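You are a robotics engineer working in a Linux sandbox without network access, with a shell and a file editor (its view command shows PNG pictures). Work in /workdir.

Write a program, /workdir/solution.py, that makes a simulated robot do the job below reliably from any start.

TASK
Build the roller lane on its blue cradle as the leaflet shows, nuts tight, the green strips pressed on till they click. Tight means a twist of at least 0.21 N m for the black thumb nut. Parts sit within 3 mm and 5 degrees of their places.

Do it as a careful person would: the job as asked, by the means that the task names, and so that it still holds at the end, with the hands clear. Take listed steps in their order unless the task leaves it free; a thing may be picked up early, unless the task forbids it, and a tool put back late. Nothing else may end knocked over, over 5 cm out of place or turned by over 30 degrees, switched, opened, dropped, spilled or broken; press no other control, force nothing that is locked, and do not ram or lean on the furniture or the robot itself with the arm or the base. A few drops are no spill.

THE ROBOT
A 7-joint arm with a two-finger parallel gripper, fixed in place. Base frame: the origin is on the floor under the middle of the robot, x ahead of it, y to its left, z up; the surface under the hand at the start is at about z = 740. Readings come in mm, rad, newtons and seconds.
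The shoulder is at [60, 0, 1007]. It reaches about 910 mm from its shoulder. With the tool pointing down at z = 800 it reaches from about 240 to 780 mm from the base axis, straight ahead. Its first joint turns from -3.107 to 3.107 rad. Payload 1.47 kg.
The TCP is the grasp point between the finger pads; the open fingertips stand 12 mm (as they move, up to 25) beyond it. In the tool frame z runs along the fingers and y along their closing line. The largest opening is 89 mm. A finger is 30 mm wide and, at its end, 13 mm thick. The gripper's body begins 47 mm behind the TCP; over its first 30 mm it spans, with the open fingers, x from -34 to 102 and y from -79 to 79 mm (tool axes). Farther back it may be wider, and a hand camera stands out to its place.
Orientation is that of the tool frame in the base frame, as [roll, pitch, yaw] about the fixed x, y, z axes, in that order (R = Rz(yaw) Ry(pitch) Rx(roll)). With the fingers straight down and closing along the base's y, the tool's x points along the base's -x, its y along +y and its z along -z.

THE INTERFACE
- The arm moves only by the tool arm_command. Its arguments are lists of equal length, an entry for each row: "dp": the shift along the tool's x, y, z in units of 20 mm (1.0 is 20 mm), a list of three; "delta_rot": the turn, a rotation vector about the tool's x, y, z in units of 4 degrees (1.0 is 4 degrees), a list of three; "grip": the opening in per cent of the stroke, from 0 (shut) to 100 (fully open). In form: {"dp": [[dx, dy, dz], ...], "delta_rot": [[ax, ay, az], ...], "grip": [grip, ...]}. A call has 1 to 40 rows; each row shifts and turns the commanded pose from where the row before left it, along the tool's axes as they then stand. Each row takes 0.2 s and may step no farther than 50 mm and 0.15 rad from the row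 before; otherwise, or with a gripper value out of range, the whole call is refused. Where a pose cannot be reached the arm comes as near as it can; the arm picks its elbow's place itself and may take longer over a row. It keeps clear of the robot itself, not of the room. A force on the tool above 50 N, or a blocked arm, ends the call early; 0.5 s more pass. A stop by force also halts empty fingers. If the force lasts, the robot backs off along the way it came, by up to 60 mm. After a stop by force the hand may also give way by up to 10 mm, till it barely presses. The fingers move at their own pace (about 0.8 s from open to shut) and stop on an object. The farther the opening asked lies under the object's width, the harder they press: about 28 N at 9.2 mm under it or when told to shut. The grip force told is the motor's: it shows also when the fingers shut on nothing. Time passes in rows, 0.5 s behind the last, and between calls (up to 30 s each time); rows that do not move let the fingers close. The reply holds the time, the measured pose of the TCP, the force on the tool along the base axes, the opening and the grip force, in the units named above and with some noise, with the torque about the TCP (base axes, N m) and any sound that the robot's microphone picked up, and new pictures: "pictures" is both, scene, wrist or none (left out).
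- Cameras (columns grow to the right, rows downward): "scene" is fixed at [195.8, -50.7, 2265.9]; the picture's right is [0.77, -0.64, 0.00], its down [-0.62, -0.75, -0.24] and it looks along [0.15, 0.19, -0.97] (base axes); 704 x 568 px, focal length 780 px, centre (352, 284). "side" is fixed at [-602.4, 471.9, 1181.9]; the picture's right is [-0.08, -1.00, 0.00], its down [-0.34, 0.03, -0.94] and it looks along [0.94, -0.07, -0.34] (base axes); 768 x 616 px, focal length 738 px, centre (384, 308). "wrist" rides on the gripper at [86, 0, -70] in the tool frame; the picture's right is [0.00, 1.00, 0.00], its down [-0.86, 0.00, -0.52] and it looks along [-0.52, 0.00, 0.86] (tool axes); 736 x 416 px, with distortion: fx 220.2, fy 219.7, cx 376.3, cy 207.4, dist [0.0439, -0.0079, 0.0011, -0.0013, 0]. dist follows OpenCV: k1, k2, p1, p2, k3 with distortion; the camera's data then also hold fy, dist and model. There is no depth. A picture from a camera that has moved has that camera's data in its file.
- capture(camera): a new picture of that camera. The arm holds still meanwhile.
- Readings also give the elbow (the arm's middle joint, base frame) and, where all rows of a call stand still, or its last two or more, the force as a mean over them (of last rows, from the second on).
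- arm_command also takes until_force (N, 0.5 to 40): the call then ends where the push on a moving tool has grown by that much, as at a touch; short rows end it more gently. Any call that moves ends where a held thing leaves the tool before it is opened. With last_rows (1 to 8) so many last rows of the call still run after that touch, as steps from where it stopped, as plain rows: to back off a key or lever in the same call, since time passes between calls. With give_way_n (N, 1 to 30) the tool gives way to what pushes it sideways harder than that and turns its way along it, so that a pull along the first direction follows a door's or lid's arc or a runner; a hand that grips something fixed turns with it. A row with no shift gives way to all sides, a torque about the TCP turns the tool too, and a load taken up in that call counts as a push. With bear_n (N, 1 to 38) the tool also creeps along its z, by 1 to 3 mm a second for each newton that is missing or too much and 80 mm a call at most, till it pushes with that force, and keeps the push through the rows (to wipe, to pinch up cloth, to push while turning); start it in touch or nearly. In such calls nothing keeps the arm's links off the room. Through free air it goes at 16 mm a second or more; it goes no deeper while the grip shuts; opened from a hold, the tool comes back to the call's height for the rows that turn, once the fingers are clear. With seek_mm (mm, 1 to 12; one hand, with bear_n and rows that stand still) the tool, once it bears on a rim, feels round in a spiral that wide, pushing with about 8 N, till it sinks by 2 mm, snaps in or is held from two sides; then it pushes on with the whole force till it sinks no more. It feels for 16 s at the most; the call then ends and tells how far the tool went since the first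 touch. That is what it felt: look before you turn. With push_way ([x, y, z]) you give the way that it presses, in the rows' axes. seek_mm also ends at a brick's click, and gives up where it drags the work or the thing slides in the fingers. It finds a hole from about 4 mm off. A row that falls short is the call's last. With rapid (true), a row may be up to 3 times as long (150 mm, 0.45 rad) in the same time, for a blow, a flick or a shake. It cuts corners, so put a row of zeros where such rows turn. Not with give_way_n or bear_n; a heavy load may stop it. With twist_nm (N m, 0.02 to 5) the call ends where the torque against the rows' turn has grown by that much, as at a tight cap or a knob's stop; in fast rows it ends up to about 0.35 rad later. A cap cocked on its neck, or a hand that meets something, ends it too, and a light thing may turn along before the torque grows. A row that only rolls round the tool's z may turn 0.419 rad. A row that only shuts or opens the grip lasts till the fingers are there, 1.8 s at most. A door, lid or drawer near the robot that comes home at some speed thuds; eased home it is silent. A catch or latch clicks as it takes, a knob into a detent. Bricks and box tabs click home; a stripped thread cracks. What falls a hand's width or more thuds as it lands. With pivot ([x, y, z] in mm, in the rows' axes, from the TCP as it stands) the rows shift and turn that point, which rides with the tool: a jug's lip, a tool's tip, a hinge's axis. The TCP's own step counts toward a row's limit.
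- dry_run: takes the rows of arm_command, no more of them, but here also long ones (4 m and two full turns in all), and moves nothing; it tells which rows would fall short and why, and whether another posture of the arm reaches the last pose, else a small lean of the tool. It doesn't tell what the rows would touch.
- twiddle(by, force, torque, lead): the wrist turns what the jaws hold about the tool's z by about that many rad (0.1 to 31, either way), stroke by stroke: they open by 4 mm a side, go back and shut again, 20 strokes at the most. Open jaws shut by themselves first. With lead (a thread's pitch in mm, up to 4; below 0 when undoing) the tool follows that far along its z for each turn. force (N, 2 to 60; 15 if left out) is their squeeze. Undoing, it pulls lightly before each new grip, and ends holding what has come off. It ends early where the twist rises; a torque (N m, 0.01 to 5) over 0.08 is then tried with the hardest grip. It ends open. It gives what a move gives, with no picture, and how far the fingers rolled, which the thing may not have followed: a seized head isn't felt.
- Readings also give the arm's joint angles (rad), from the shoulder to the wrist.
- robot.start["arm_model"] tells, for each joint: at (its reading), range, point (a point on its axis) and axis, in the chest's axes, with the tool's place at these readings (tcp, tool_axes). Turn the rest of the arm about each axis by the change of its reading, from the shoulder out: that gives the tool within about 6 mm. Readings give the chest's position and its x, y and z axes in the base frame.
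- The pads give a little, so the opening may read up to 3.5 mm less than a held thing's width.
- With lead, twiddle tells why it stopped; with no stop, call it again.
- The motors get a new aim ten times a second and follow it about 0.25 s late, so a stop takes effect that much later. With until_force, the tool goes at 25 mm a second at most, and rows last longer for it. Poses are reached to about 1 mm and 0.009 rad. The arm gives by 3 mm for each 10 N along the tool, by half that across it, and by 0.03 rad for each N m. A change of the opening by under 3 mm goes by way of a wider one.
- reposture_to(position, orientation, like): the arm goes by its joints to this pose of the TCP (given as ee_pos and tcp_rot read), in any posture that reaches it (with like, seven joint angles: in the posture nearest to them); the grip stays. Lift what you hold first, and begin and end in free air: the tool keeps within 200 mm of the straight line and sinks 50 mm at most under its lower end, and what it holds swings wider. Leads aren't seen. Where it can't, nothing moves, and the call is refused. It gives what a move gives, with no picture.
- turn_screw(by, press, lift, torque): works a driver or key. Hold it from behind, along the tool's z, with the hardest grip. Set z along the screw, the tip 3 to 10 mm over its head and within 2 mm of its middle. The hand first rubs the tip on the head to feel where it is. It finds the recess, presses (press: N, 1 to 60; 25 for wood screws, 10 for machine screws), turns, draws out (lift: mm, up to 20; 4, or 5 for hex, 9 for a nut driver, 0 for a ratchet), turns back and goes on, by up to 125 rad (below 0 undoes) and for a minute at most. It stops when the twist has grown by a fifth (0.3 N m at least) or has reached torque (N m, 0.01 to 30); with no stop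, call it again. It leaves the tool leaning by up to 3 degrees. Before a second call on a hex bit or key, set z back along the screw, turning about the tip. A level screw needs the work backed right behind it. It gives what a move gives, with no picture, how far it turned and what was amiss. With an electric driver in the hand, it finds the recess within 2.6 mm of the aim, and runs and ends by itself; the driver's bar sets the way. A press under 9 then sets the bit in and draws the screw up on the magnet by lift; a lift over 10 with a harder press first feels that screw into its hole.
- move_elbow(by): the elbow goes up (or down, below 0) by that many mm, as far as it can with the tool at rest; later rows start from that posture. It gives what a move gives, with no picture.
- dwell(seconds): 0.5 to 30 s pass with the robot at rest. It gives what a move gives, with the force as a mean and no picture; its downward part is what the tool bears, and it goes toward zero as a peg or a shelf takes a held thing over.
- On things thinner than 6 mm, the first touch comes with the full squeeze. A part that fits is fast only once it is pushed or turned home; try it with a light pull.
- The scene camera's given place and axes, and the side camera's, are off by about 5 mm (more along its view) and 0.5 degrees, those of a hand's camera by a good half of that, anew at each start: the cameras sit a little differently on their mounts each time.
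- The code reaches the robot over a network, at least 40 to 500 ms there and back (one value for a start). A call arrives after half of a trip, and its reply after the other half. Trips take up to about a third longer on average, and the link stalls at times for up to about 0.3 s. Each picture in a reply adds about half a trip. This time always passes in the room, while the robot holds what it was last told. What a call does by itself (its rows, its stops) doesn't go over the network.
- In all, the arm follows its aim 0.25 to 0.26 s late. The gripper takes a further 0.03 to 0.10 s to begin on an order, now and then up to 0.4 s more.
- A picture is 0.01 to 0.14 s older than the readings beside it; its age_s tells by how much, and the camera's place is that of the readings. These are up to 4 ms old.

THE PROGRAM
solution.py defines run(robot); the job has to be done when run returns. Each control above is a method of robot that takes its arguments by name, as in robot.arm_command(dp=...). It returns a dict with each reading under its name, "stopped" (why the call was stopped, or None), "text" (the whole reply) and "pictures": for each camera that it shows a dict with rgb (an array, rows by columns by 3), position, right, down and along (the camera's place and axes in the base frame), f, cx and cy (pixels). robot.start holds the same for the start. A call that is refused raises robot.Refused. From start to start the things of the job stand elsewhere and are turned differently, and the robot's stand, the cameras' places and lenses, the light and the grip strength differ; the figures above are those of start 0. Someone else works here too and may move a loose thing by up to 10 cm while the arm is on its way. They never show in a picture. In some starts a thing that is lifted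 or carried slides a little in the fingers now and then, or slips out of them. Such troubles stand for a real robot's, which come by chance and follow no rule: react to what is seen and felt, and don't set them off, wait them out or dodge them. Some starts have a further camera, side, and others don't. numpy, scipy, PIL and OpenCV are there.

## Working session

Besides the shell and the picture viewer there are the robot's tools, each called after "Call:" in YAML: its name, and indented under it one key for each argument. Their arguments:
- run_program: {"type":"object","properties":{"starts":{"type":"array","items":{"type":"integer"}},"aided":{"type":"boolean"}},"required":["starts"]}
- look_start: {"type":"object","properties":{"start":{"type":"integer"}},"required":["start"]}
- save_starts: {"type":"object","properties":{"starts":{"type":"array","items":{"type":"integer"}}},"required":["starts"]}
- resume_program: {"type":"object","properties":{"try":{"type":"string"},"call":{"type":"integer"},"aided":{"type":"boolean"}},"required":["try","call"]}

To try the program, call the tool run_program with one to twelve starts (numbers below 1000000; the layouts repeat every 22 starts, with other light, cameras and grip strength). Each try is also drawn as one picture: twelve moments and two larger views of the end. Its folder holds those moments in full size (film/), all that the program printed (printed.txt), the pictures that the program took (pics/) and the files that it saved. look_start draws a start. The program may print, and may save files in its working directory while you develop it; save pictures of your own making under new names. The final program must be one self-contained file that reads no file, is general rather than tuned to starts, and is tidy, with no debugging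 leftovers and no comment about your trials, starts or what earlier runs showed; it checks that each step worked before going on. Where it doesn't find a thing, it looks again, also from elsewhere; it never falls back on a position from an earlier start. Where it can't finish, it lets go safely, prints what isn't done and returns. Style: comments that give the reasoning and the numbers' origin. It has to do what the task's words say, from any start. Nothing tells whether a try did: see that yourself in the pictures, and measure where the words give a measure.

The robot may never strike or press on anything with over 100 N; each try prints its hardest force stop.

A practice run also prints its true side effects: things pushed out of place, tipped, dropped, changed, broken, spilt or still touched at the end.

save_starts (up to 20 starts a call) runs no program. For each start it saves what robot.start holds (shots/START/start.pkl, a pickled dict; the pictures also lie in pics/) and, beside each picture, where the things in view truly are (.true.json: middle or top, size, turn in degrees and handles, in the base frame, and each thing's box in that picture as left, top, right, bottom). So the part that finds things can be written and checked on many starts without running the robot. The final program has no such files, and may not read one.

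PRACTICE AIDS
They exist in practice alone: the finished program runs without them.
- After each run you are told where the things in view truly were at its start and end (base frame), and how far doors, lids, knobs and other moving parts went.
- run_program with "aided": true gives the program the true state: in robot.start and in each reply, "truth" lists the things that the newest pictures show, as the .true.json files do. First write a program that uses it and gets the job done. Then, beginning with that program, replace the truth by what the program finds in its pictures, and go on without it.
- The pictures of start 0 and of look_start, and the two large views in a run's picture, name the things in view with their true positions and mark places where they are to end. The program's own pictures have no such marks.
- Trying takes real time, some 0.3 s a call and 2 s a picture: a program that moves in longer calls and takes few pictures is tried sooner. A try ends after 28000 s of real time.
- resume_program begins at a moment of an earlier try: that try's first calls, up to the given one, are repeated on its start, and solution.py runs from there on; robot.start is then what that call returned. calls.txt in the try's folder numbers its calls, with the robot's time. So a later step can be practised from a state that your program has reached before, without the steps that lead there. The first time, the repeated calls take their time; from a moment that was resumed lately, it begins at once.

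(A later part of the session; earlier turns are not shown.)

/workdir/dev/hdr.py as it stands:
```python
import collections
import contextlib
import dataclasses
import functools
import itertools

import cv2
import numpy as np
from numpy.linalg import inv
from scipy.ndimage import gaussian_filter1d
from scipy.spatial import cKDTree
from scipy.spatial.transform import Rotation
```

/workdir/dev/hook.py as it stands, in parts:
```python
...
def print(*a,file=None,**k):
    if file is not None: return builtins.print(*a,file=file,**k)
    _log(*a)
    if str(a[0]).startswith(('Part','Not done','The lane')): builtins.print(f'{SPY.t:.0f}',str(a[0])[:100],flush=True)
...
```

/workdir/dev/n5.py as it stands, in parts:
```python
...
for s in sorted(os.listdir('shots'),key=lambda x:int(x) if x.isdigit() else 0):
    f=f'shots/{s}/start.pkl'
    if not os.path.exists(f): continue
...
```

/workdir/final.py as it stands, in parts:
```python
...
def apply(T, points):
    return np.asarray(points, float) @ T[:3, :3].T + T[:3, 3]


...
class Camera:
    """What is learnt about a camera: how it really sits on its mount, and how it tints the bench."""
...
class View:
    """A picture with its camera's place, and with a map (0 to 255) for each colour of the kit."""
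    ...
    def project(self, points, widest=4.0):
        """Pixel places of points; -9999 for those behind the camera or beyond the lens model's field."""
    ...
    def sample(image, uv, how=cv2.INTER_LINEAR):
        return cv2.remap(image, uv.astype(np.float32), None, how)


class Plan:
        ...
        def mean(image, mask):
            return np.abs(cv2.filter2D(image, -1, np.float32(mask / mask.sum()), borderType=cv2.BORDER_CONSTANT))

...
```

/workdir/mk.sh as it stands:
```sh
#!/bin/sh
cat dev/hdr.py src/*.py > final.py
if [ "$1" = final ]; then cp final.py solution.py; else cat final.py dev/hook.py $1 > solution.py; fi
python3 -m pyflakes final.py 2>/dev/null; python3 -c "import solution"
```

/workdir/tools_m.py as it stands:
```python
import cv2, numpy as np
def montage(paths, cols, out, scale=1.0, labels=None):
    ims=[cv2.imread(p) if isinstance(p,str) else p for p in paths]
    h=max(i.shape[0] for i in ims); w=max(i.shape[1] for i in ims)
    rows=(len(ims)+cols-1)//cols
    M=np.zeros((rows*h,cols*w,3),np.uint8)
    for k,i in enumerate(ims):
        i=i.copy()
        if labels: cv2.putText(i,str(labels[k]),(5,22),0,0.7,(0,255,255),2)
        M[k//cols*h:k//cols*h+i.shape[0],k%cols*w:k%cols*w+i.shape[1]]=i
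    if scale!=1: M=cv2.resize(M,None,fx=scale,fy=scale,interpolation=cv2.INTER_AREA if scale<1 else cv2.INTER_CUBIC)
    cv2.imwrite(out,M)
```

```bash
cd /workdir && cat src/30_sight.py
```

```text
# ---------------------------------------------------------------- sight

# The bench's log(R/G) and log(B/G) under a light in which white and grey things have none.
BENCH_TINT = np.array([0.28, -0.39])
# The mix of R, G and B in which a coloured thing's outline is sharpest against wood, shade and grey.
CONTRAST = {"blue": (-1, 0, 1), "green": (-1, 1, 0), "red": (1, -1, 0), "yellow": (0, 1, -1)}


class Camera:
    """What is learnt about a camera: how it really sits on its mount, and how it tints the bench."""

    def __init__(self):
        self.mount, self.level = np.zeros(6), 100.0
        self.votes = np.zeros((40, 50))

    def learn_tint(self, a, b, level):
        """The commonest brown that is not in deep shade is the bench's."""
        lit = (level > 45) & (a - b > 0.45)           # white gets to 0.35 under a warm cast; the bench has over 0.5
        self.votes += np.histogram2d(a[lit], b[lit], self.votes.shape, ((0.1, 0.7), (-0.85, -0.1)))[0]

    @property
    def tint(self):
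        if self.votes.sum() < 3000:
            return BENCH_TINT
        i, j = np.unravel_index(cv2.GaussianBlur(self.votes, (0, 0), 2).argmax(), self.votes.shape)
        return np.array([0.1 + (i + 0.5) * 0.015, -0.85 + (j + 0.5) * 0.015])


class View:
    """A picture with its camera's place, and with a map (0 to 255) for each colour of the kit."""

    def __init__(self, picture, camera, hand=None):
        self.camera, self.rgb = camera, picture["rgb"]
        axes = np.array([picture["right"], picture["down"], picture["along"]]).T
        self.given = frame(picture["position"], Rotation.from_matrix(axes).as_matrix())
        self.focal = np.array([picture["f"], picture.get("fy", picture["f"])])
        self.centre, self.dist = np.array([picture["cx"], picture["cy"]]), picture.get("dist", np.zeros(5))
        self.open = np.full(self.rgb.shape[:2], 255, np.uint8)
        if hand is not None:
            self._blank(*hand)
        self.maps = self._colours()

    @property
    def pose(self):
        return nudged(self.given, self.camera.mount)

    def _blank(self, shape, T):
        """Leaves out the pixels that show the hand."""
        for corners in shape.corners[:-2]:
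            uv = self.project(apply(T, corners), widest=6)
            cv2.fillConvexPoly(self.open, cv2.convexHull(uv[uv[:, 0] > -999].astype(np.int32)), 0)
        self.open[374:] = 0                           # the gripper's body fills the rows from here down
        self.open = cv2.erode(self.open, np.ones((5, 5)))

    def _colours(self):
        # Ratios of the channels hold in light and shade alike; the 5 tames the grain in dark places.
        rgb = cv2.GaussianBlur(self.rgb.astype(np.float32), (0, 0), 0.6) + 5
        a, b, level = np.log(rgb[..., 0] / rgb[..., 1]), np.log(rgb[..., 2] / rgb[..., 1]), rgb.mean(2)
        if self.given[2, 3] > BENCH + 250:            # from nearer, the tray may outvote the bench
            self.camera.learn_tint(a, b, level)
        cast = self.camera.tint - BENCH_TINT
        a, b = a - cast[0], b - cast[1]
        bench = (np.abs(a - BENCH_TINT[0]) < 0.06) & (np.abs(b - BENCH_TINT[1]) < 0.08)
        if bench.sum() > 5000:
            self.camera.level = np.median(level[bench])
        light = np.log(level / self.camera.level)
        # Each ramp spans the gap between two clusters of these ratios in pictures of the kit.
        green = ramp(a, -0.1, -0.3) * ramp(b, 0.0, -0.12)
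        red = ramp(a, 0.55, 0.8) * ramp(a + 1.3 * b, -0.15, 0.1)
        # In shade, yellow and brass differ from the olive floor only by being purer and redder.
        lit = ramp(light, -0.6, -0.3)
        yellow = ramp(b, -0.25, -0.45) * ramp(a + 0.12 * b, 0.1, 0.02) * ramp(a, -0.2, -0.1) * lit
        yellow = np.maximum(yellow, ramp(b, -1.25, -1.5) * ramp(a + 0.12 * b, 0.2, 0.1) * ramp(a, -0.2, -0.1))
        brass = ramp(b, -0.75, -1.05) * ramp(a + 0.12 * b, -0.02, 0.05) * np.maximum(lit, ramp(a, 0.3, 0.42)) * (1 - red)
        brass = cv2.morphologyEx(brass, cv2.MORPH_CLOSE, np.ones((9, 9)))            # over its white highlight
        grey = ramp(np.abs(a - b), 0.38, 0.2) * (1 - green)
        wood = ramp(a - b, 0.22, 0.4) * ramp(a, 0.04, 0.1) * ramp(light, -1.5, -1.0) * (1 - red) * (1 - yellow)
        maps = dict(blue=ramp(b - a, 0.2, 0.45) * ramp(b, 0.05, 0.2), green=green, red=red, yellow=yellow,
                    brass=brass, pale=grey * ramp(light, -0.8, -0.4), wood=wood,
                    dark=np.maximum(grey * ramp(light, 0.5, 0.2), ramp(light, -1.1, -1.5)),
                    tan=wood * ramp(a + 0.72 * b, -0.02, -0.09))
        return {name: (255 * m).astype(np.uint8) for name, m in maps.items()}

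    def project(self, points, widest=4.0):
        """Pixel places of points; -9999 for those behind the camera or beyond the lens model's field."""
        Y = apply(inv(self.pose), points)
        depth = np.maximum(Y[..., 2], 1.0)
        x, y = Y[..., 0] / depth, Y[..., 1] / depth
        r = x * x + y * y
        k1, k2, p1, p2 = self.dist[:4]
        g = 1 + k1 * r + k2 * r * r
        uv = np.stack([x * g + 2 * p1 * x * y + p2 * (r + 2 * x * x),
                       y * g + p1 * (r + 2 * y * y) + 2 * p2 * x * y], -1) * self.focal + self.centre
        uv[(r > widest) | (Y[..., 2] < 5)] = -9999
        return uv

    def sharpness(self, point):
        """How well the view shows the place: the more for being near, nothing if it is out of the picture."""
        uv = self.project(point + 30 * np.vstack([np.eye(3), -np.eye(3)]))
        return self.sample(self.open, uv[None]).mean() / np.linalg.norm(point - self.pose[:3, 3])

    @staticmethod
    def sample(image, uv, how=cv2.INTER_LINEAR):
        return cv2.remap(image, uv.astype(np.float32), None, how)


class Plan:
    """The views laid on top of each other on level planes, over a rectangle of the frame `site`.

    On the plane through a thing all views agree about its outline, whatever their slant."""

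    def __init__(self, views, site, xs, ys, cell=3.0):
        self.views, self.site, self.cell = views, site, cell
        self.xy = np.stack(np.meshgrid(np.arange(*xs, cell), np.arange(*ys, cell)), -1)

    def layer(self, height, *colours):
        """The mean of these colours' maps (0 to 1) at that height over the bench; 0 where no view shows it."""
        points = apply(self.site, np.dstack([self.xy, np.full(self.xy.shape[:2], height)]))
        sums, total = 0.0, 1e-9
        for view in self.views:
            uv, ray = view.project(points), view.pose[:3, 3] - points
            # Steep, near views count most: they are sharpest and have least in the way.
            weight = (view.sample(view.open, uv) > 250) * (200 * ray[..., 2] / (ray * ray).sum(2)) ** 4
            sums = sums + weight * np.array([view.sample(view.maps[c], uv) for c in colours])
            total = total + weight
        return (sums / total / 255).astype(np.float32)

    def footprint(self, shape, T, painted=False):
        """The cells under the thing, or under its painted solids only."""
        mask = np.zeros(self.xy.shape[:2], np.uint8)
        for corners in itertools.compress(shape.corners, shape.painted | (not painted)):
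            uv = (apply(inv(self.site) @ T, corners)[:, :2] - self.xy[0, 0]) / self.cell
            cv2.fillConvexPoly(mask, cv2.convexHull((uv * 16).astype(np.int32)), 1, shift=4)
        return mask

    def candidates(self, shape, rest, height, span, count, taken=(), on_wood=True):
        """Likely poses of a thing that lies as in `rest`, turned by up to `span` degrees.

        They are ranked by its colour inside the outline times bare wood round about: that passes
        over the leaflet's drawings and the parts on the next bench."""
        coats = shape.coats if rest[2, 2] < 0.9 else [shape]            # upright, the first coat covers the second
        *insides, wood = self.layer(height, *(coat.colour for coat in coats), "wood")
        around = (1 - np.max(insides, 0)) * (wood if on_wood else 1)
        for other, T in taken:
            insides[0][self.footprint(other, T, painted=True) > 0] = 0
        half = self.cell * (int((np.linalg.norm(shape.hull, axis=1).max() + 15) / self.cell) + 1)
        stencil = Plan([], np.eye(4), (-half, half + 1), (-half, half + 1), self.cell)

        def mean(image, mask):
            return np.abs(cv2.filter2D(image, -1, np.float32(mask / mask.sum()), borderType=cv2.BORDER_CONSTANT))

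        best, turn = np.zeros(wood.shape), np.zeros(wood.shape)
        for yaw in range(0, span, 3 if shape.radius > 100 else 9):       # steps that move its ends by 4 mm
            masks = [stencil.footprint(coat, spin(2, yaw) @ rest, painted=True) for coat in coats]
            away = cv2.distanceTransform(1 - np.max(masks, 0), cv2.DIST_L2, 3) * self.cell
            # Two colours side by side are seldom chance, so they need not be as clear as one.
            score = np.min(list(map(mean, insides, masks)), 0) ** (1 / len(coats)) * mean(around, (away > 3) & (away < 13))
            best, turn = np.maximum(best, score), np.where(score > best, yaw, turn)
        found, peaks = [], np.argwhere((best >= cv2.dilate(best, np.ones((7, 7)))) & (best > 0.2))
        for i, j in sorted(peaks, key=lambda ij: -best[tuple(ij)]):
            T = self.site @ shift(*self.xy[i, j]) @ spin(2, turn[i, j]) @ rest
            if len(found) < count and not self.overlaps(shape, T, [other for _, other in found]):
                found.append((best[i, j], T))
        return found

    def overlaps(self, shape, T, poses):
        """Whether the thing at T covers so much of itself at one of the poses that it must be the same one."""
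        own = self.footprint(shape, T)
        return any((own & self.footprint(shape, other)).sum() > 0.35 * own.sum() for other in poses)


class Outline:
    """The edge points of a shape at pose T that a view shows, with their outward normals in the picture."""

    def __init__(self, view, shape, T, others=()):
        self.view, self.shape = view, shape
        eye = view.pose[:3, 3]
        own, tangent, out, rim = shape.seen_edges(apply(inv(T), eye))
        X = apply(T, own)
        uv = view.project(X)
        slope = np.stack([view.project(X + 0.1 * e) - uv for e in np.eye(3)], -1) / 0.1
        along = np.einsum("nij,nj->ni", slope, tangent @ T[:3, :3].T)
        normal = unit(along[:, ::-1] * (1, -1))
        pull = np.einsum("ni,nij->nj", normal, slope)       # pixels along the normal for each mm of shift
        sign = np.where((pull * (out @ T[:3, :3].T)).sum(1) < 0, -1.0, 1.0)[:, None]
        normal, pull = normal * sign, pull * sign
        # An outline in front of more of the same thing does not show in its colour.
        rim[rim] = ~shape.hides(apply(inv(T), eye), apply(inv(T), X + 2.5 * unit(pull) + 60 * unit(X - eye))[rim]) \
            if len(shape.boxes) > 1 else True
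        keep = view.sample(view.open, uv[None])[0] > 250 if len(uv) else np.zeros(0, bool)
        for other, B in others:
            if keep.any() and hinders(other, B, eye, shape, T):
                keep[keep] = ~other.hides(apply(inv(B), eye), apply(inv(B), X[keep]), 0.5)
        self.share = (keep & rim).sum() / max(rim.sum(), 1)
        self.scale = view.focal[0] / np.median(np.linalg.norm(X - eye, axis=1))        # pixels for each mm
        # Two edges that run side by side within 2.6 pixels blur into one, which is neither's place.
        crowded = np.zeros(len(uv), bool)
        i, j = np.flatnonzero(keep)[cKDTree(uv[keep]).query_pairs(6, output_type="ndarray")].T
        apart = np.linalg.norm(np.cross(own[i] - own[j], tangent[i]), axis=1)
        pair = (np.abs(((uv[i] - uv[j]) * normal[i]).sum(1)) < 2.6) & (apart > 1.2) \
            & (np.abs((normal[i] * normal[j]).sum(1)) > 0.9)
        crowded[i[pair]] = crowded[j[pair]] = True
        self.uv, self.normal, self.rim, self.lone = uv[keep], normal[keep], rim[keep], ~crowded[keep]
        self.X, self.pull = X[keep], pull[keep]

    def effect(self, T):
        """How far each point moves along its normal with a shift and a turn of the frame T."""
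        pull = self.pull @ T[:3, :3]
        return np.c_[pull, np.cross(apply(inv(T), self.X), pull)]

    def _across(self, image, steps, how=cv2.INTER_LINEAR):
        return self.view.sample(image, self.uv[:, None] + self.normal[:, None] * steps[:, None], how).astype(float)

    def colour_step(self, reach):
        """Where, within `reach` pixels, the thing's colour ends; and how clearly (0 to 1)."""
        side = int(2 * np.clip(2.5 * self.scale, 2, 6))
        steps = np.arange(-int(2 * reach) - side, int(2 * reach) + side + 1) / 2
        total = np.cumsum(self._across(self.view.maps[self.shape.colour], steps), 1) / 255 / side
        drop = 2 * total[:, side:-side] - total[:, :-2 * side] - total[:, 2 * side:]
        steps = steps[side:-side] + 0.25
        k = (drop * np.exp(-0.3 * (steps / reach) ** 2)).argmax(1)
        clear = drop[np.arange(len(k)), k] * self.rim * (self._across(self.view.open, steps[::2]).min(1) > 250)
        return steps[k], np.clip(clear, 0, 1)

    def sharp_edge(self, reach):
        """Where, within `reach` pixels, the picture changes fastest; and how clearly (0 to 1)."""
        steps = np.arange(-reach - 1, reach + 1.01, 0.25)
        profile, use = self._across(self.view.rgb, steps, cv2.INTER_CUBIC), self.lone
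        if self.shape.colour in CONTRAST:
            profile, use = (profile @ CONTRAST[self.shape.colour])[..., None], use & self.rim
        change = gaussian_filter1d(np.linalg.norm(profile[:, 4:] - profile[:, :-4], axis=2), 1.0, axis=1)
        steps, rows = steps[2:-2], np.arange(len(change))
        peak = (change[:, 1:-1] >= change[:, :-2]) & (change[:, 1:-1] >= change[:, 2:])
        k = (peak * change[:, 1:-1] * np.exp(-0.5 * (steps[1:-1] / reach) ** 2)).argmax(1) + 1
        a, b, c = change[rows, k - 1], change[rows, k], change[rows, k + 1]
        between = np.clip(0.5 * (a - c) / np.minimum(a - 2 * b + c, -1e-6), -1, 1) * 0.25
        return steps[k] + between, ramp(b, 6, 40) * use * peak[rows, k - 1]


def hinders(other, B, eye, shape, T):
    """Whether the ball round the other thing reaches into the cone from the eye to this one."""
    a, b = apply(B, other.middle) - eye, apply(T, shape.middle) - eye
    widths = np.arcsin(np.minimum([other.radius / np.linalg.norm(a), shape.radius / np.linalg.norm(b)], 1))
    return np.arccos(np.clip(unit(a) @ unit(b), -1, 1)) < widths.sum()


def fit(shape, T, views, doubt, about=np.eye(4), others=(), reach=10.0, calibrate=False):
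    """The pose near T at which the shape's edges lie on those in the views.

    `doubt` tells how far T may be off, in mm along and degrees about the axes of T @ about.  Edges
    are sought by colour within `reach` mm, then finely.  With `calibrate`, the camera's place on
    its mount is fitted too."""
    spread = np.r_[doubt[:3], np.radians(doubt[3:])]
    moved, camera = np.zeros(6), views[0].camera
    if calibrate:                                     # the task gives about 3 mm and 0.3 degrees
        spread, moved = np.r_[spread, [3] * 3, [0.005] * 3], np.r_[moved, camera.mount]
    coarse = [r for r in (reach, reach, reach / 2, reach / 4) if r > 2]
    for stage, span in enumerate(coarse + [2.5, 1.5, 1.5]):
        rows = []
        for view, coat in itertools.product(views, shape.coats if stage < len(coarse) else [shape]):
            outline = Outline(view, coat, T, others)
            if outline.rim.sum() >= 8:
                pixels = max(span * outline.scale, 2.0) if stage < len(coarse) else span
                offset, weight = outline.colour_step(pixels) if stage < len(coarse) else outline.sharp_edge(pixels)
                effect = np.c_[outline.effect(T @ about), -outline.effect(view.pose)][:, :len(spread)]
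                rows.append(np.c_[effect, offset, weight, np.full(len(offset), pixels)])
        if not rows:
            break
        rows = np.vstack(rows)
        J, (offset, weight, pixels) = rows[:, :-3], rows[:, -3:].T
        d = np.zeros(len(spread))
        for tolerance in (1.0, 0.7, 0.5, 0.35, 0.25, 0.25, 0.25):          # stray edges count less and less
            w = weight / (1 + ((offset - J @ d) / (tolerance * pixels)) ** 2) ** 2 / (0.5 * pixels) ** 2
            d = np.linalg.solve(J.T @ (J * w[:, None]) + np.diag(spread ** -2),
                                J.T @ (w * offset) - moved / spread ** 2)
        T, moved = nudged(T @ about, d[:6]) @ inv(about), moved + d
        if calibrate:
            camera.mount = moved[6:]
    return T


def match(shape, T, views, others=()):
    """The part of the shape's outline that the views bear out, and the most of it that one of them shows."""
    hits = total = share = 0.0
    for view in views:
        outline = Outline(view, shape, T, others)
        if outline.rim.sum() >= 8:
            offset, clear = outline.colour_step(max(3.0, 3 * outline.scale))
            good = (clear > 0.3) & (np.abs(offset) < max(1.6, 1.5 * outline.scale))
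            hits, total = hits + good.sum() * outline.scale ** 2, total + outline.rim.sum() * outline.scale ** 2
            share = max(share, outline.share)
    agreement = hits / max(total, 1e-6)
    # Any shadow may pass for a black head, so the stem has to be there too if it cannot be hidden beneath.
    if len(shape.coats) > 1 and T[2, 2] < 0.9:
        agreement = np.sqrt(agreement * match(shape.coats[1], T, views, others)[0])
    return agreement, share


def seam_depths(T, views):
    """How much darker than their sides two lines on a lying strip are: 6 and 16 mm from its lower edge at T."""
    zs = np.arange(2, 20.1, 0.5)
    points = apply(T, np.stack(np.broadcast_arrays(np.arange(-150, 151, 2.0)[:, None], 5, zs), -1))
    tone, total = np.zeros(len(zs)), 1e-9
    for view in views:
        uv = view.project(points)
        weight = (view.sample(view.open & view.maps["green"], uv).min(1) > 128) * np.ptp(uv, axis=1).sum(1) ** 3
        tone, total = tone + weight @ np.log(view.sample(view.rgb[..., 1], uv) + 10.0), total + weight.sum()
    dip = ((tone[:-8] + tone[8:]) / 2 - tone[4:-4]) / total
    return [dip[np.abs(zs[4:-4] - z) <= 1.5].max() for z in (6, 16)]


def slide_in_fingers(shape, T, pads, view):
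    """How a held thing, thought to be at T, has slid between the pads: a motion in the frame `pads`.

    The hand shades it and it hangs over things of its own colour, so this goes by edges alone: of
    all slides along the pads and turns between them, it takes the one that meets the most edge."""
    outline = Outline(view, shape, T)
    tone = cv2.GaussianBlur(np.log(view.rgb.astype(np.float32) + 20), (0, 0), 0.8)
    slopes = [cv2.Sobel(tone, -1, 1 - k, k, scale=1 / 8) * (view.open[..., None] > 250) for k in (0, 1)]
    points, normal = apply(inv(pads), outline.X[outline.lone]), outline.normal[outline.lone]
    shifts = np.array(list(itertools.product(np.arange(-4, 4.1, 0.5), [0], np.arange(-2, 12.1, 0.5))))
    best = (0.0, np.eye(4))
    for pitch in range(-20, 21) if len(points) else ():
        uv = view.project(apply(pads, apply(spin(1, pitch), points) + shifts[:, None]))
        across = sum(view.sample(slopes[k], uv) * normal[:, k, None] for k in (0, 1))
        edge = np.tanh(np.linalg.norm(across, axis=2) / 0.15).mean(1)
        # One picture cannot tell a slide down from one away from the camera; weight makes it slide down.
        edge -= 0.04 * np.abs(shifts[:, 0]) + 0.004 * np.abs(shifts[:, 2]) + 0.01 * abs(pitch)
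        best = max(best, (edge.max(), frame(shifts[edge.argmax()]) @ spin(1, pitch)), key=lambda b: b[0])
    return best[1]
```

```bash
cd /workdir && ls shots | tr '\n' ' '; ls shots/3 shots/3/pics; cat dev/lib.py; cat shots/3/pics/*side*.true.json | head -c 1500; ls runs/020_start17 | head -30
```

```text
0 1 10 11 114 119 12 13 14 15 16 17 18 19 2 20 21 22 23 24 26 3 31 33 34 4 46 48 5 53 55 56 6 7 70 75 8 9 92 97 shots/3:
pics
start.pkl

shots/3/pics:
000_scene.json
000_scene.png
000_scene.true.json
000_side.json
000_side.png
000_side.true.json
000_wrist.json
000_wrist.png
000_wrist.true.json
import pickle,glob,sys,time
sys.path.insert(0,'/workdir')
for f in ['dev/hdr.py']+sorted(glob.glob('src/*.py')): exec(compile(open(f).read(),f,'exec'))
from tools_m import montage
cv2.setNumThreads(1)
np.set_printoptions(suppress=True,precision=2,linewidth=200)
def mkviews(V,cam):
    return [View(v['pic'],cam,(hand(round(v['w'])),frame(v['p'],v['R']))) for v in V]
COL=dict(wood=(30,60,110),tan=(90,170,220),brass=(0,140,255),pale=(255,255,255),dark=(200,0,200),blue=(255,80,0),green=(0,255,0),red=(0,0,255),yellow=(0,255,255))
def classes(m):
    im=np.zeros(m['wood'].shape+(3,))
    for k,c in COL.items():
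        a=(m[k]/(255 if m[k].dtype==np.uint8 else 1))[...,None]*(0.5 if k=='dark' else 1); im=im*(1-a)+a*np.array(c)
    return im.astype(np.uint8)
def draw(v,things,s=1,im=None):
    if im is None: im=cv2.resize((255*(v.rgb[...,::-1]/255)**0.75).astype(np.uint8),None,fx=s,fy=s,interpolation=cv2.INTER_CUBIC)
    for sh,T in things:
        o=Outline(v,sh,T)
        for (x,y),r in zip((o.uv+0.5)*s-0.5,o.rim): cv2.circle(im,(int(x*16),int(y*16)),12,(0,255,255) if r else (255,0,255),-1,cv2.LINE_AA,4)
    return im
OFFS={'cradle':shift(x=37,z=17.5),'rail':shift(y=-8,z=17),'guide strip':shift(z=11),'end stop':spin(2,90)@shift(z=33),'thumb nut':shift(z=22)}
KINDS={k.name:k for k in SOUGHT+[CRADLES,HOLDERS]}
class Run:
    """a finished try: views by capture number (1-based), states by call"""
    def __init__(s,name):
        s.d='runs/'+name; s.meta=pickle.load(open(s.d+'/meta.pkl','rb')); s.cam=Camera()
        s.files=sorted(glob.glob(s.d+'/pics/*_wrist.png'),key=lambda f:int(f.split('/')[-1].split('_')[0]))[-len(s.meta):]
        try: c=pickle.load(open(s.d+'/cal.pkl','rb')); s.cam.mount,s.cam.votes=c['mount'],c['votes']
        except Exception: pass
    def view(s,k):
        m=s.meta[k-1]; v=View(dict(m['pic'],rgb=cv2.imread(s.files[k-1])[...,::-1].copy()),s.cam,(hand(round(m['w'])),frame(m['p'],m['R']))); v.truth=m['truth']; v.tool=frame(m['p'],m['R']); return v
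    def builder(s,call):
        d=pickle.load(open(f'{s.d}/state_{call}.pkl','rb'))
        class R: pass
        r=R(); r.start=pickle.load(open('shots/0/start.pkl','rb')); r.start['arm_model']=d['model']; w=Builder(r); b=w.bench
        b.things=[Thing(KINDS[n],*q) for n,*q in d['things']]; w.parts=[None if i is None else b.things[i] for i in d['parts']]
        b.site,b.inland=d['site'],d['inland']; b.plan=Plan([],b.site,*SITE,cell=5.0); w.cradle=b.things[0]; w.camera=s.cam; return w
def true_pose(v,kind,near):
    c=[t for t in v.truth if kind.name.split()[-1] in t['name']]
    if not c: return None
    t=min(c,key=lambda t:np.linalg.norm(t['centre']-near[:3,3])); off=OFFS.get(kind.name,np.eye(4))
    return min((frame(t['centre'])@spin(2,t['yaw']+a)@inv(off) for a in (0,180)),key=lambda T:angle_between(T,near))
def crop(v,things,p,s=4,half=70):
    im=draw(v,things,s); u=v.project(np.array([p]))[0]*s; im=cv2.copyMakeBorder(im,*[half*s]*4,cv2.BORDER_CONSTANT); x,y=int(np.clip(u[0],0,736*s)),int(np.clip(u[1],0,416*s))
    return im[y:y+2*half*s,x:x+2*half*s]
{"time_s": 0.0, "things": [{"name": "blue lane cradle", "centre": [387.0, 235.0, 757.0], "size": [306.0, 192.0, 35.0], "yaw": -45.0, "tilt": 0, "foot_top_z": [740.0, 775.0], "box": [304, 244, 480, 361]}, {"name": "slotted rail", "centre": [481.0, 336.0, 757.0], "size": [320.0, 46.0, 34.0], "yaw": 137.0, "tilt": 0, "foot_top_z": [740.0, 774.0], "box": [259, 229, 367, 340]}, {"name": "slotted rail", "centre": [517.0, 421.0, 757.0], "size": [320.0, 46.0, 34.0], "yaw": -45.0, "tilt": 0, "foot_top_z": [740.0, 774.0], "box": [189, 234, 316, 341]}, {"name": "white roller", "centre": [163.0, 449.0, 762.0], "size": [112.0, 22.0, 22.0], "yaw": 45.0, "tilt": 0, "foot_top_z": [751.0, 773.0], "box": [283, 385, 376, 418]}, {"name":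 "white roller", "centre": [19.0, 472.0, 751.0], "size": [112.0, 22.0, 22.0], "yaw": 130.0, "tilt": 8, "foot_top_z": [739.0, 763.0], "box": [332, 459, 391, 536]}, {"name": "white roller", "centre": [253.0, 392.0, 751.0], "size": [112.0, 22.0, 22.0], "yaw": -116.0, "tilt": 8, "foot_top_z": [739.0, 763.0], "box": [299, 352, 388, 369]}, {"name": "white roller", "centre": [344.0, 642.0, 751.0], "size": [112.0, 22.0, 22.0], "yaw": 94.0, "tilt": 8, "foot_top_z": [739.0, 763.0], "box": [81, 355, 175, 390]}, {"name": "red brake roller", "centre": [33.0, 576.0, 751.0], "size": [112.0, 22.0, 22.0], "yaw": 126.0, "tilt": 8, "foot_top_z": [739.0, 763.0], "box": [213, 481, 291, 563]}, {"name": "white roller", "centre": [196.0, 416.0, 762.0], "size": [112.0, 22.0, 22.0], "yaw"cal.pkl
calls.txt
film.png
log.txt
meta.pkl
moves.txt
printed.txt
solution.py
state_134.pkl
state_204.pkl
state_27.pkl
state_281.pkl
state_321.pkl
state_351.pkl
state_394.pkl
state_424.pkl
state_467.pkl
state_497.pkl
state_527.pkl
state_62.pkl
state_99.pkl
```

```bash
cd /workdir && export OMP_NUM_THREADS=1 OPENBLAS_NUM_THREADS=1; cat > dev/n30.py <<'E'
exec(open('dev/lib.py').read())
import os,json
ims=[]
for s in range(22):
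    st=pickle.load(open(f'shots/{s}/start.pkl','rb'))
    tr=json.load(open(f'shots/{s}/pics/000_scene.true.json'))['things']
    cr=[t for t in tr if 'cradle' in t['name']][0]
    # leaflet pose from the run's state if there is one
    c=sorted(glob.glob(f'runs/*_start{s}/state_*.pkl'))
    L=None
    for f in c[::-1]:
        d=pickle.load(open(f,'rb')); q=[t for t in d['things'] if t[0]=='leaflet']
        if q: L=q[0][1]; break
    if L is None: print(s,'none'); continue
    best=None
    for name,p in st['pictures'].items():
        v=View(p,Camera())
        xy=np.stack(np.meshgrid(np.arange(-215,215,1.0),np.arange(305,-5,-1.0)),-1)
        P=apply(L,np.dstack([xy,np.zeros(xy.shape[:2])])); uv=v.project(P)
        ok=((uv>0)&(uv<v.rgb.shape[1::-1])).all(2).mean()
        area=abs(np.cross(uv[0,-1]-uv[0,0],uv[-1,0]-uv[0,0]))*ok**3
        if best is None or area>best[0]: best=(area,name,v.sample(v.rgb,uv,cv2.INTER_CUBIC))
    im=best[2][...,::-1].copy(); cv2.putText(im,f'{s} {best[1]}',(5,20),0,0.6,(0,0,255),2); ims.append(im)
while len(ims)%4: ims.append(ims[0]*0)
cv2.imwrite('tmp/leaf.png',np.vstack([np.hstack(ims[i:i+4]) for i in range(0,len(ims),4)]))
E
python3 dev/n30.py
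```

```text
/workdir/dev/n30.py:21: DeprecationWarning: Arrays of 2-dimensional vectors are deprecated. Use arrays of 3-dimensional vectors instead. (deprecated in NumPy 2.0)
  area=abs(np.cross(uv[0,-1]-uv[0,0],uv[-1,0]-uv[0,0]))*ok**3
```

View /workdir/tmp/leaf.png

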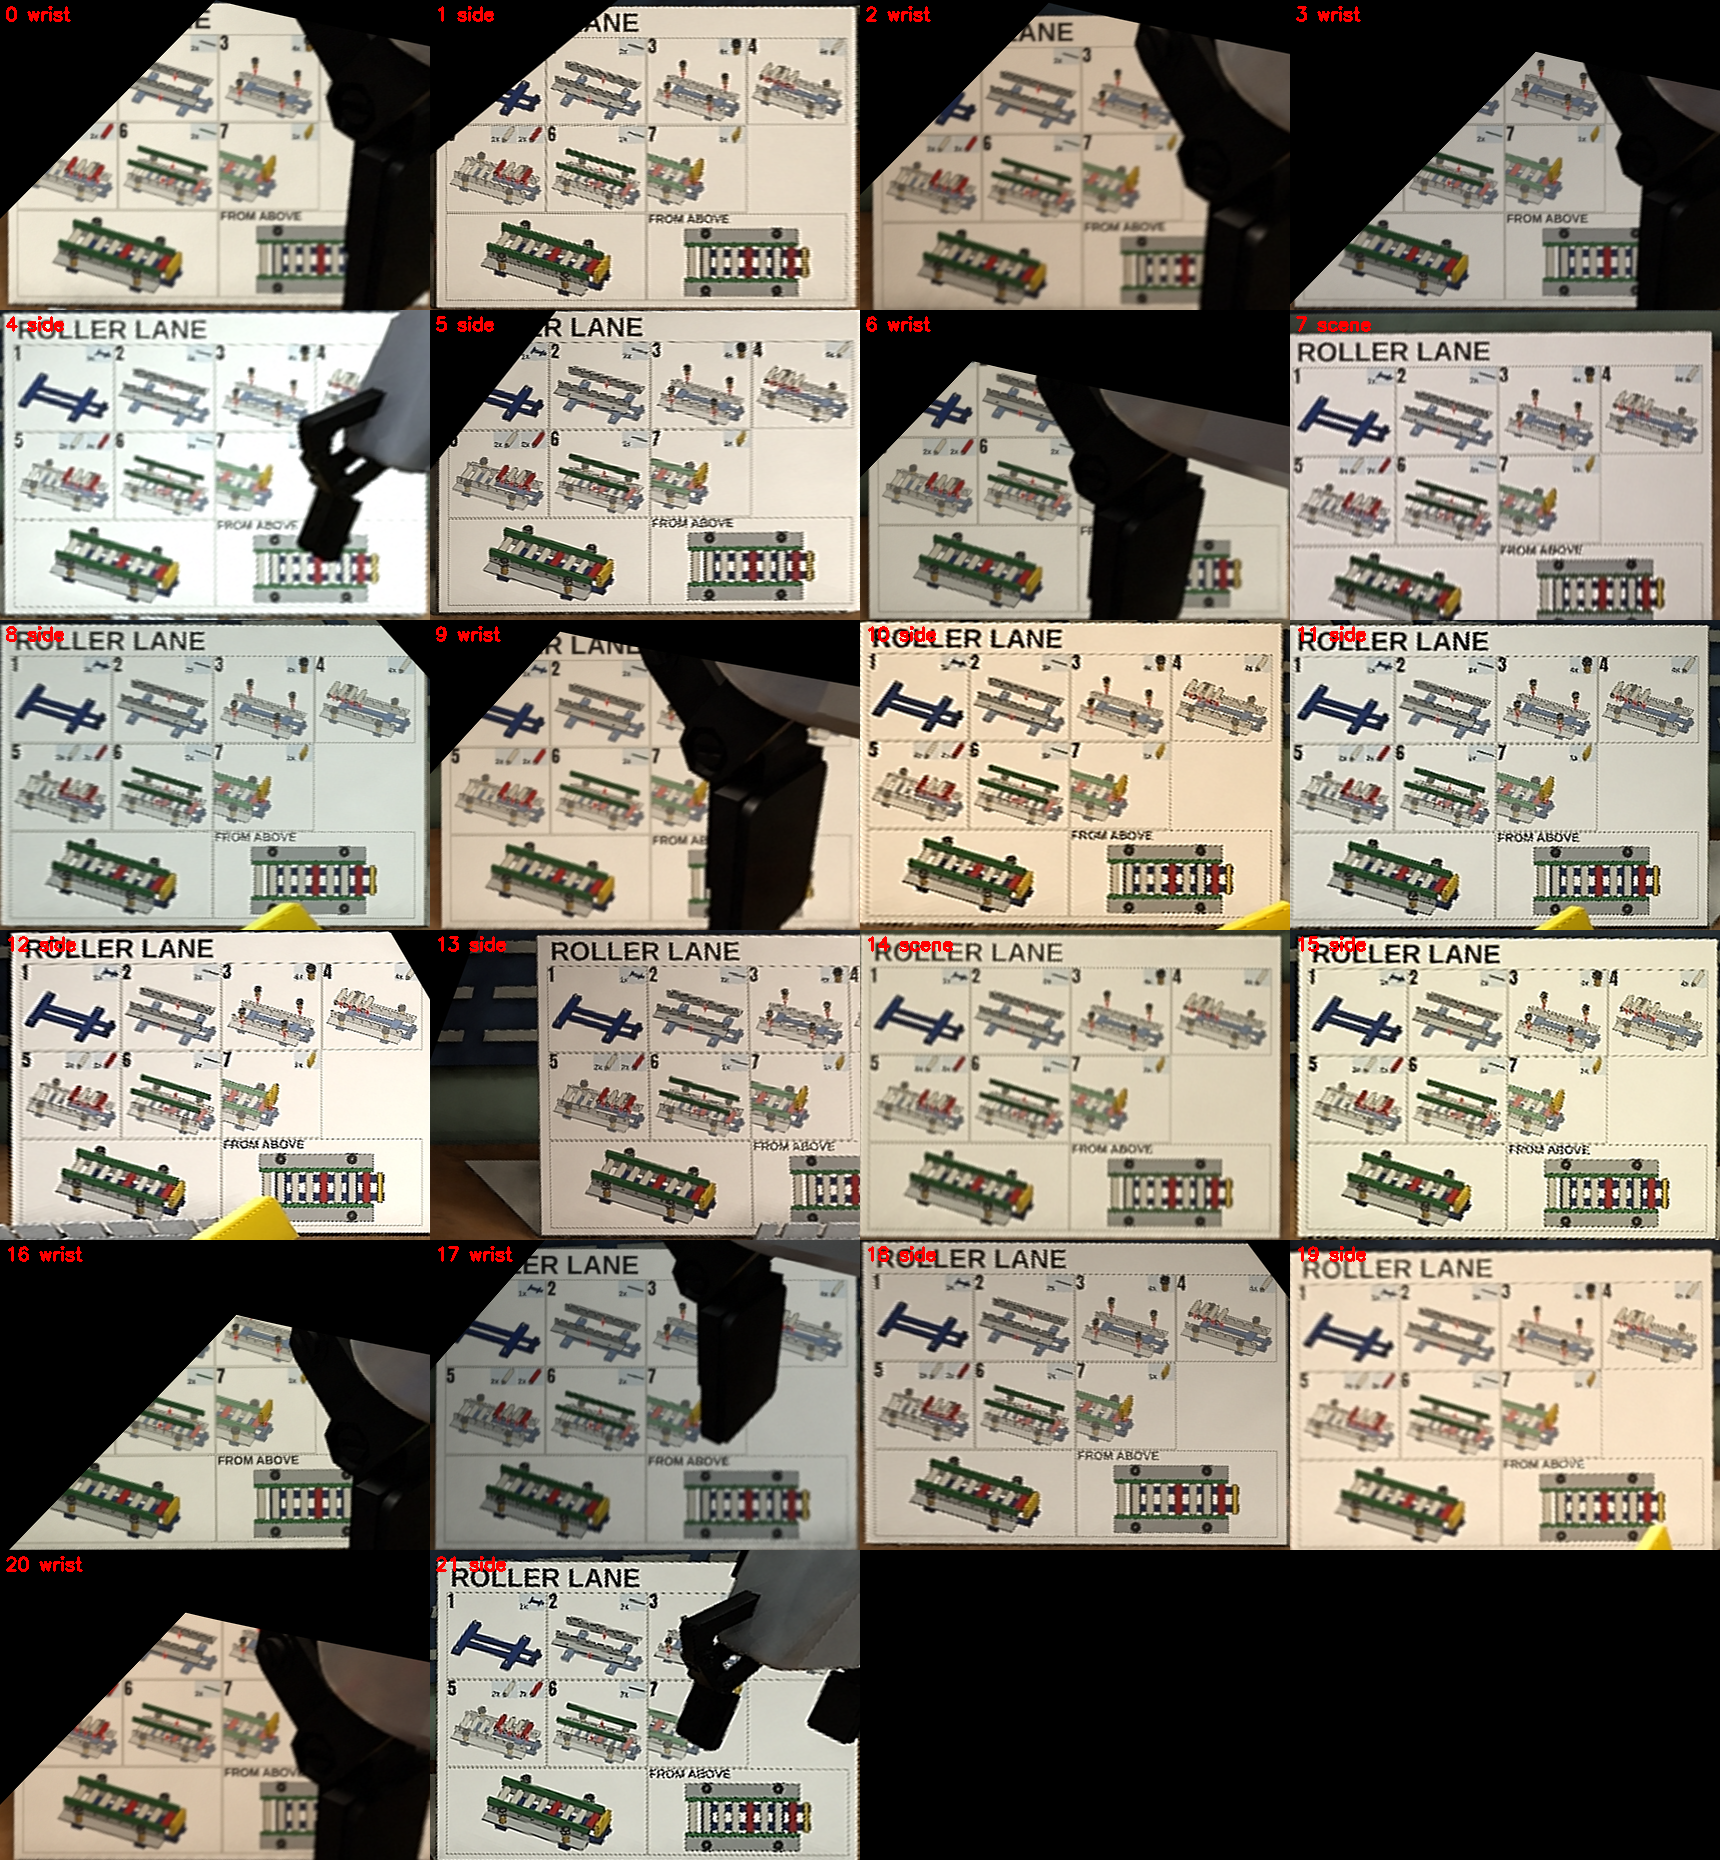

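```bash
cd /workdir && cp -r src bak/src_e && ./mk.sh
```

```text
(no output)
```

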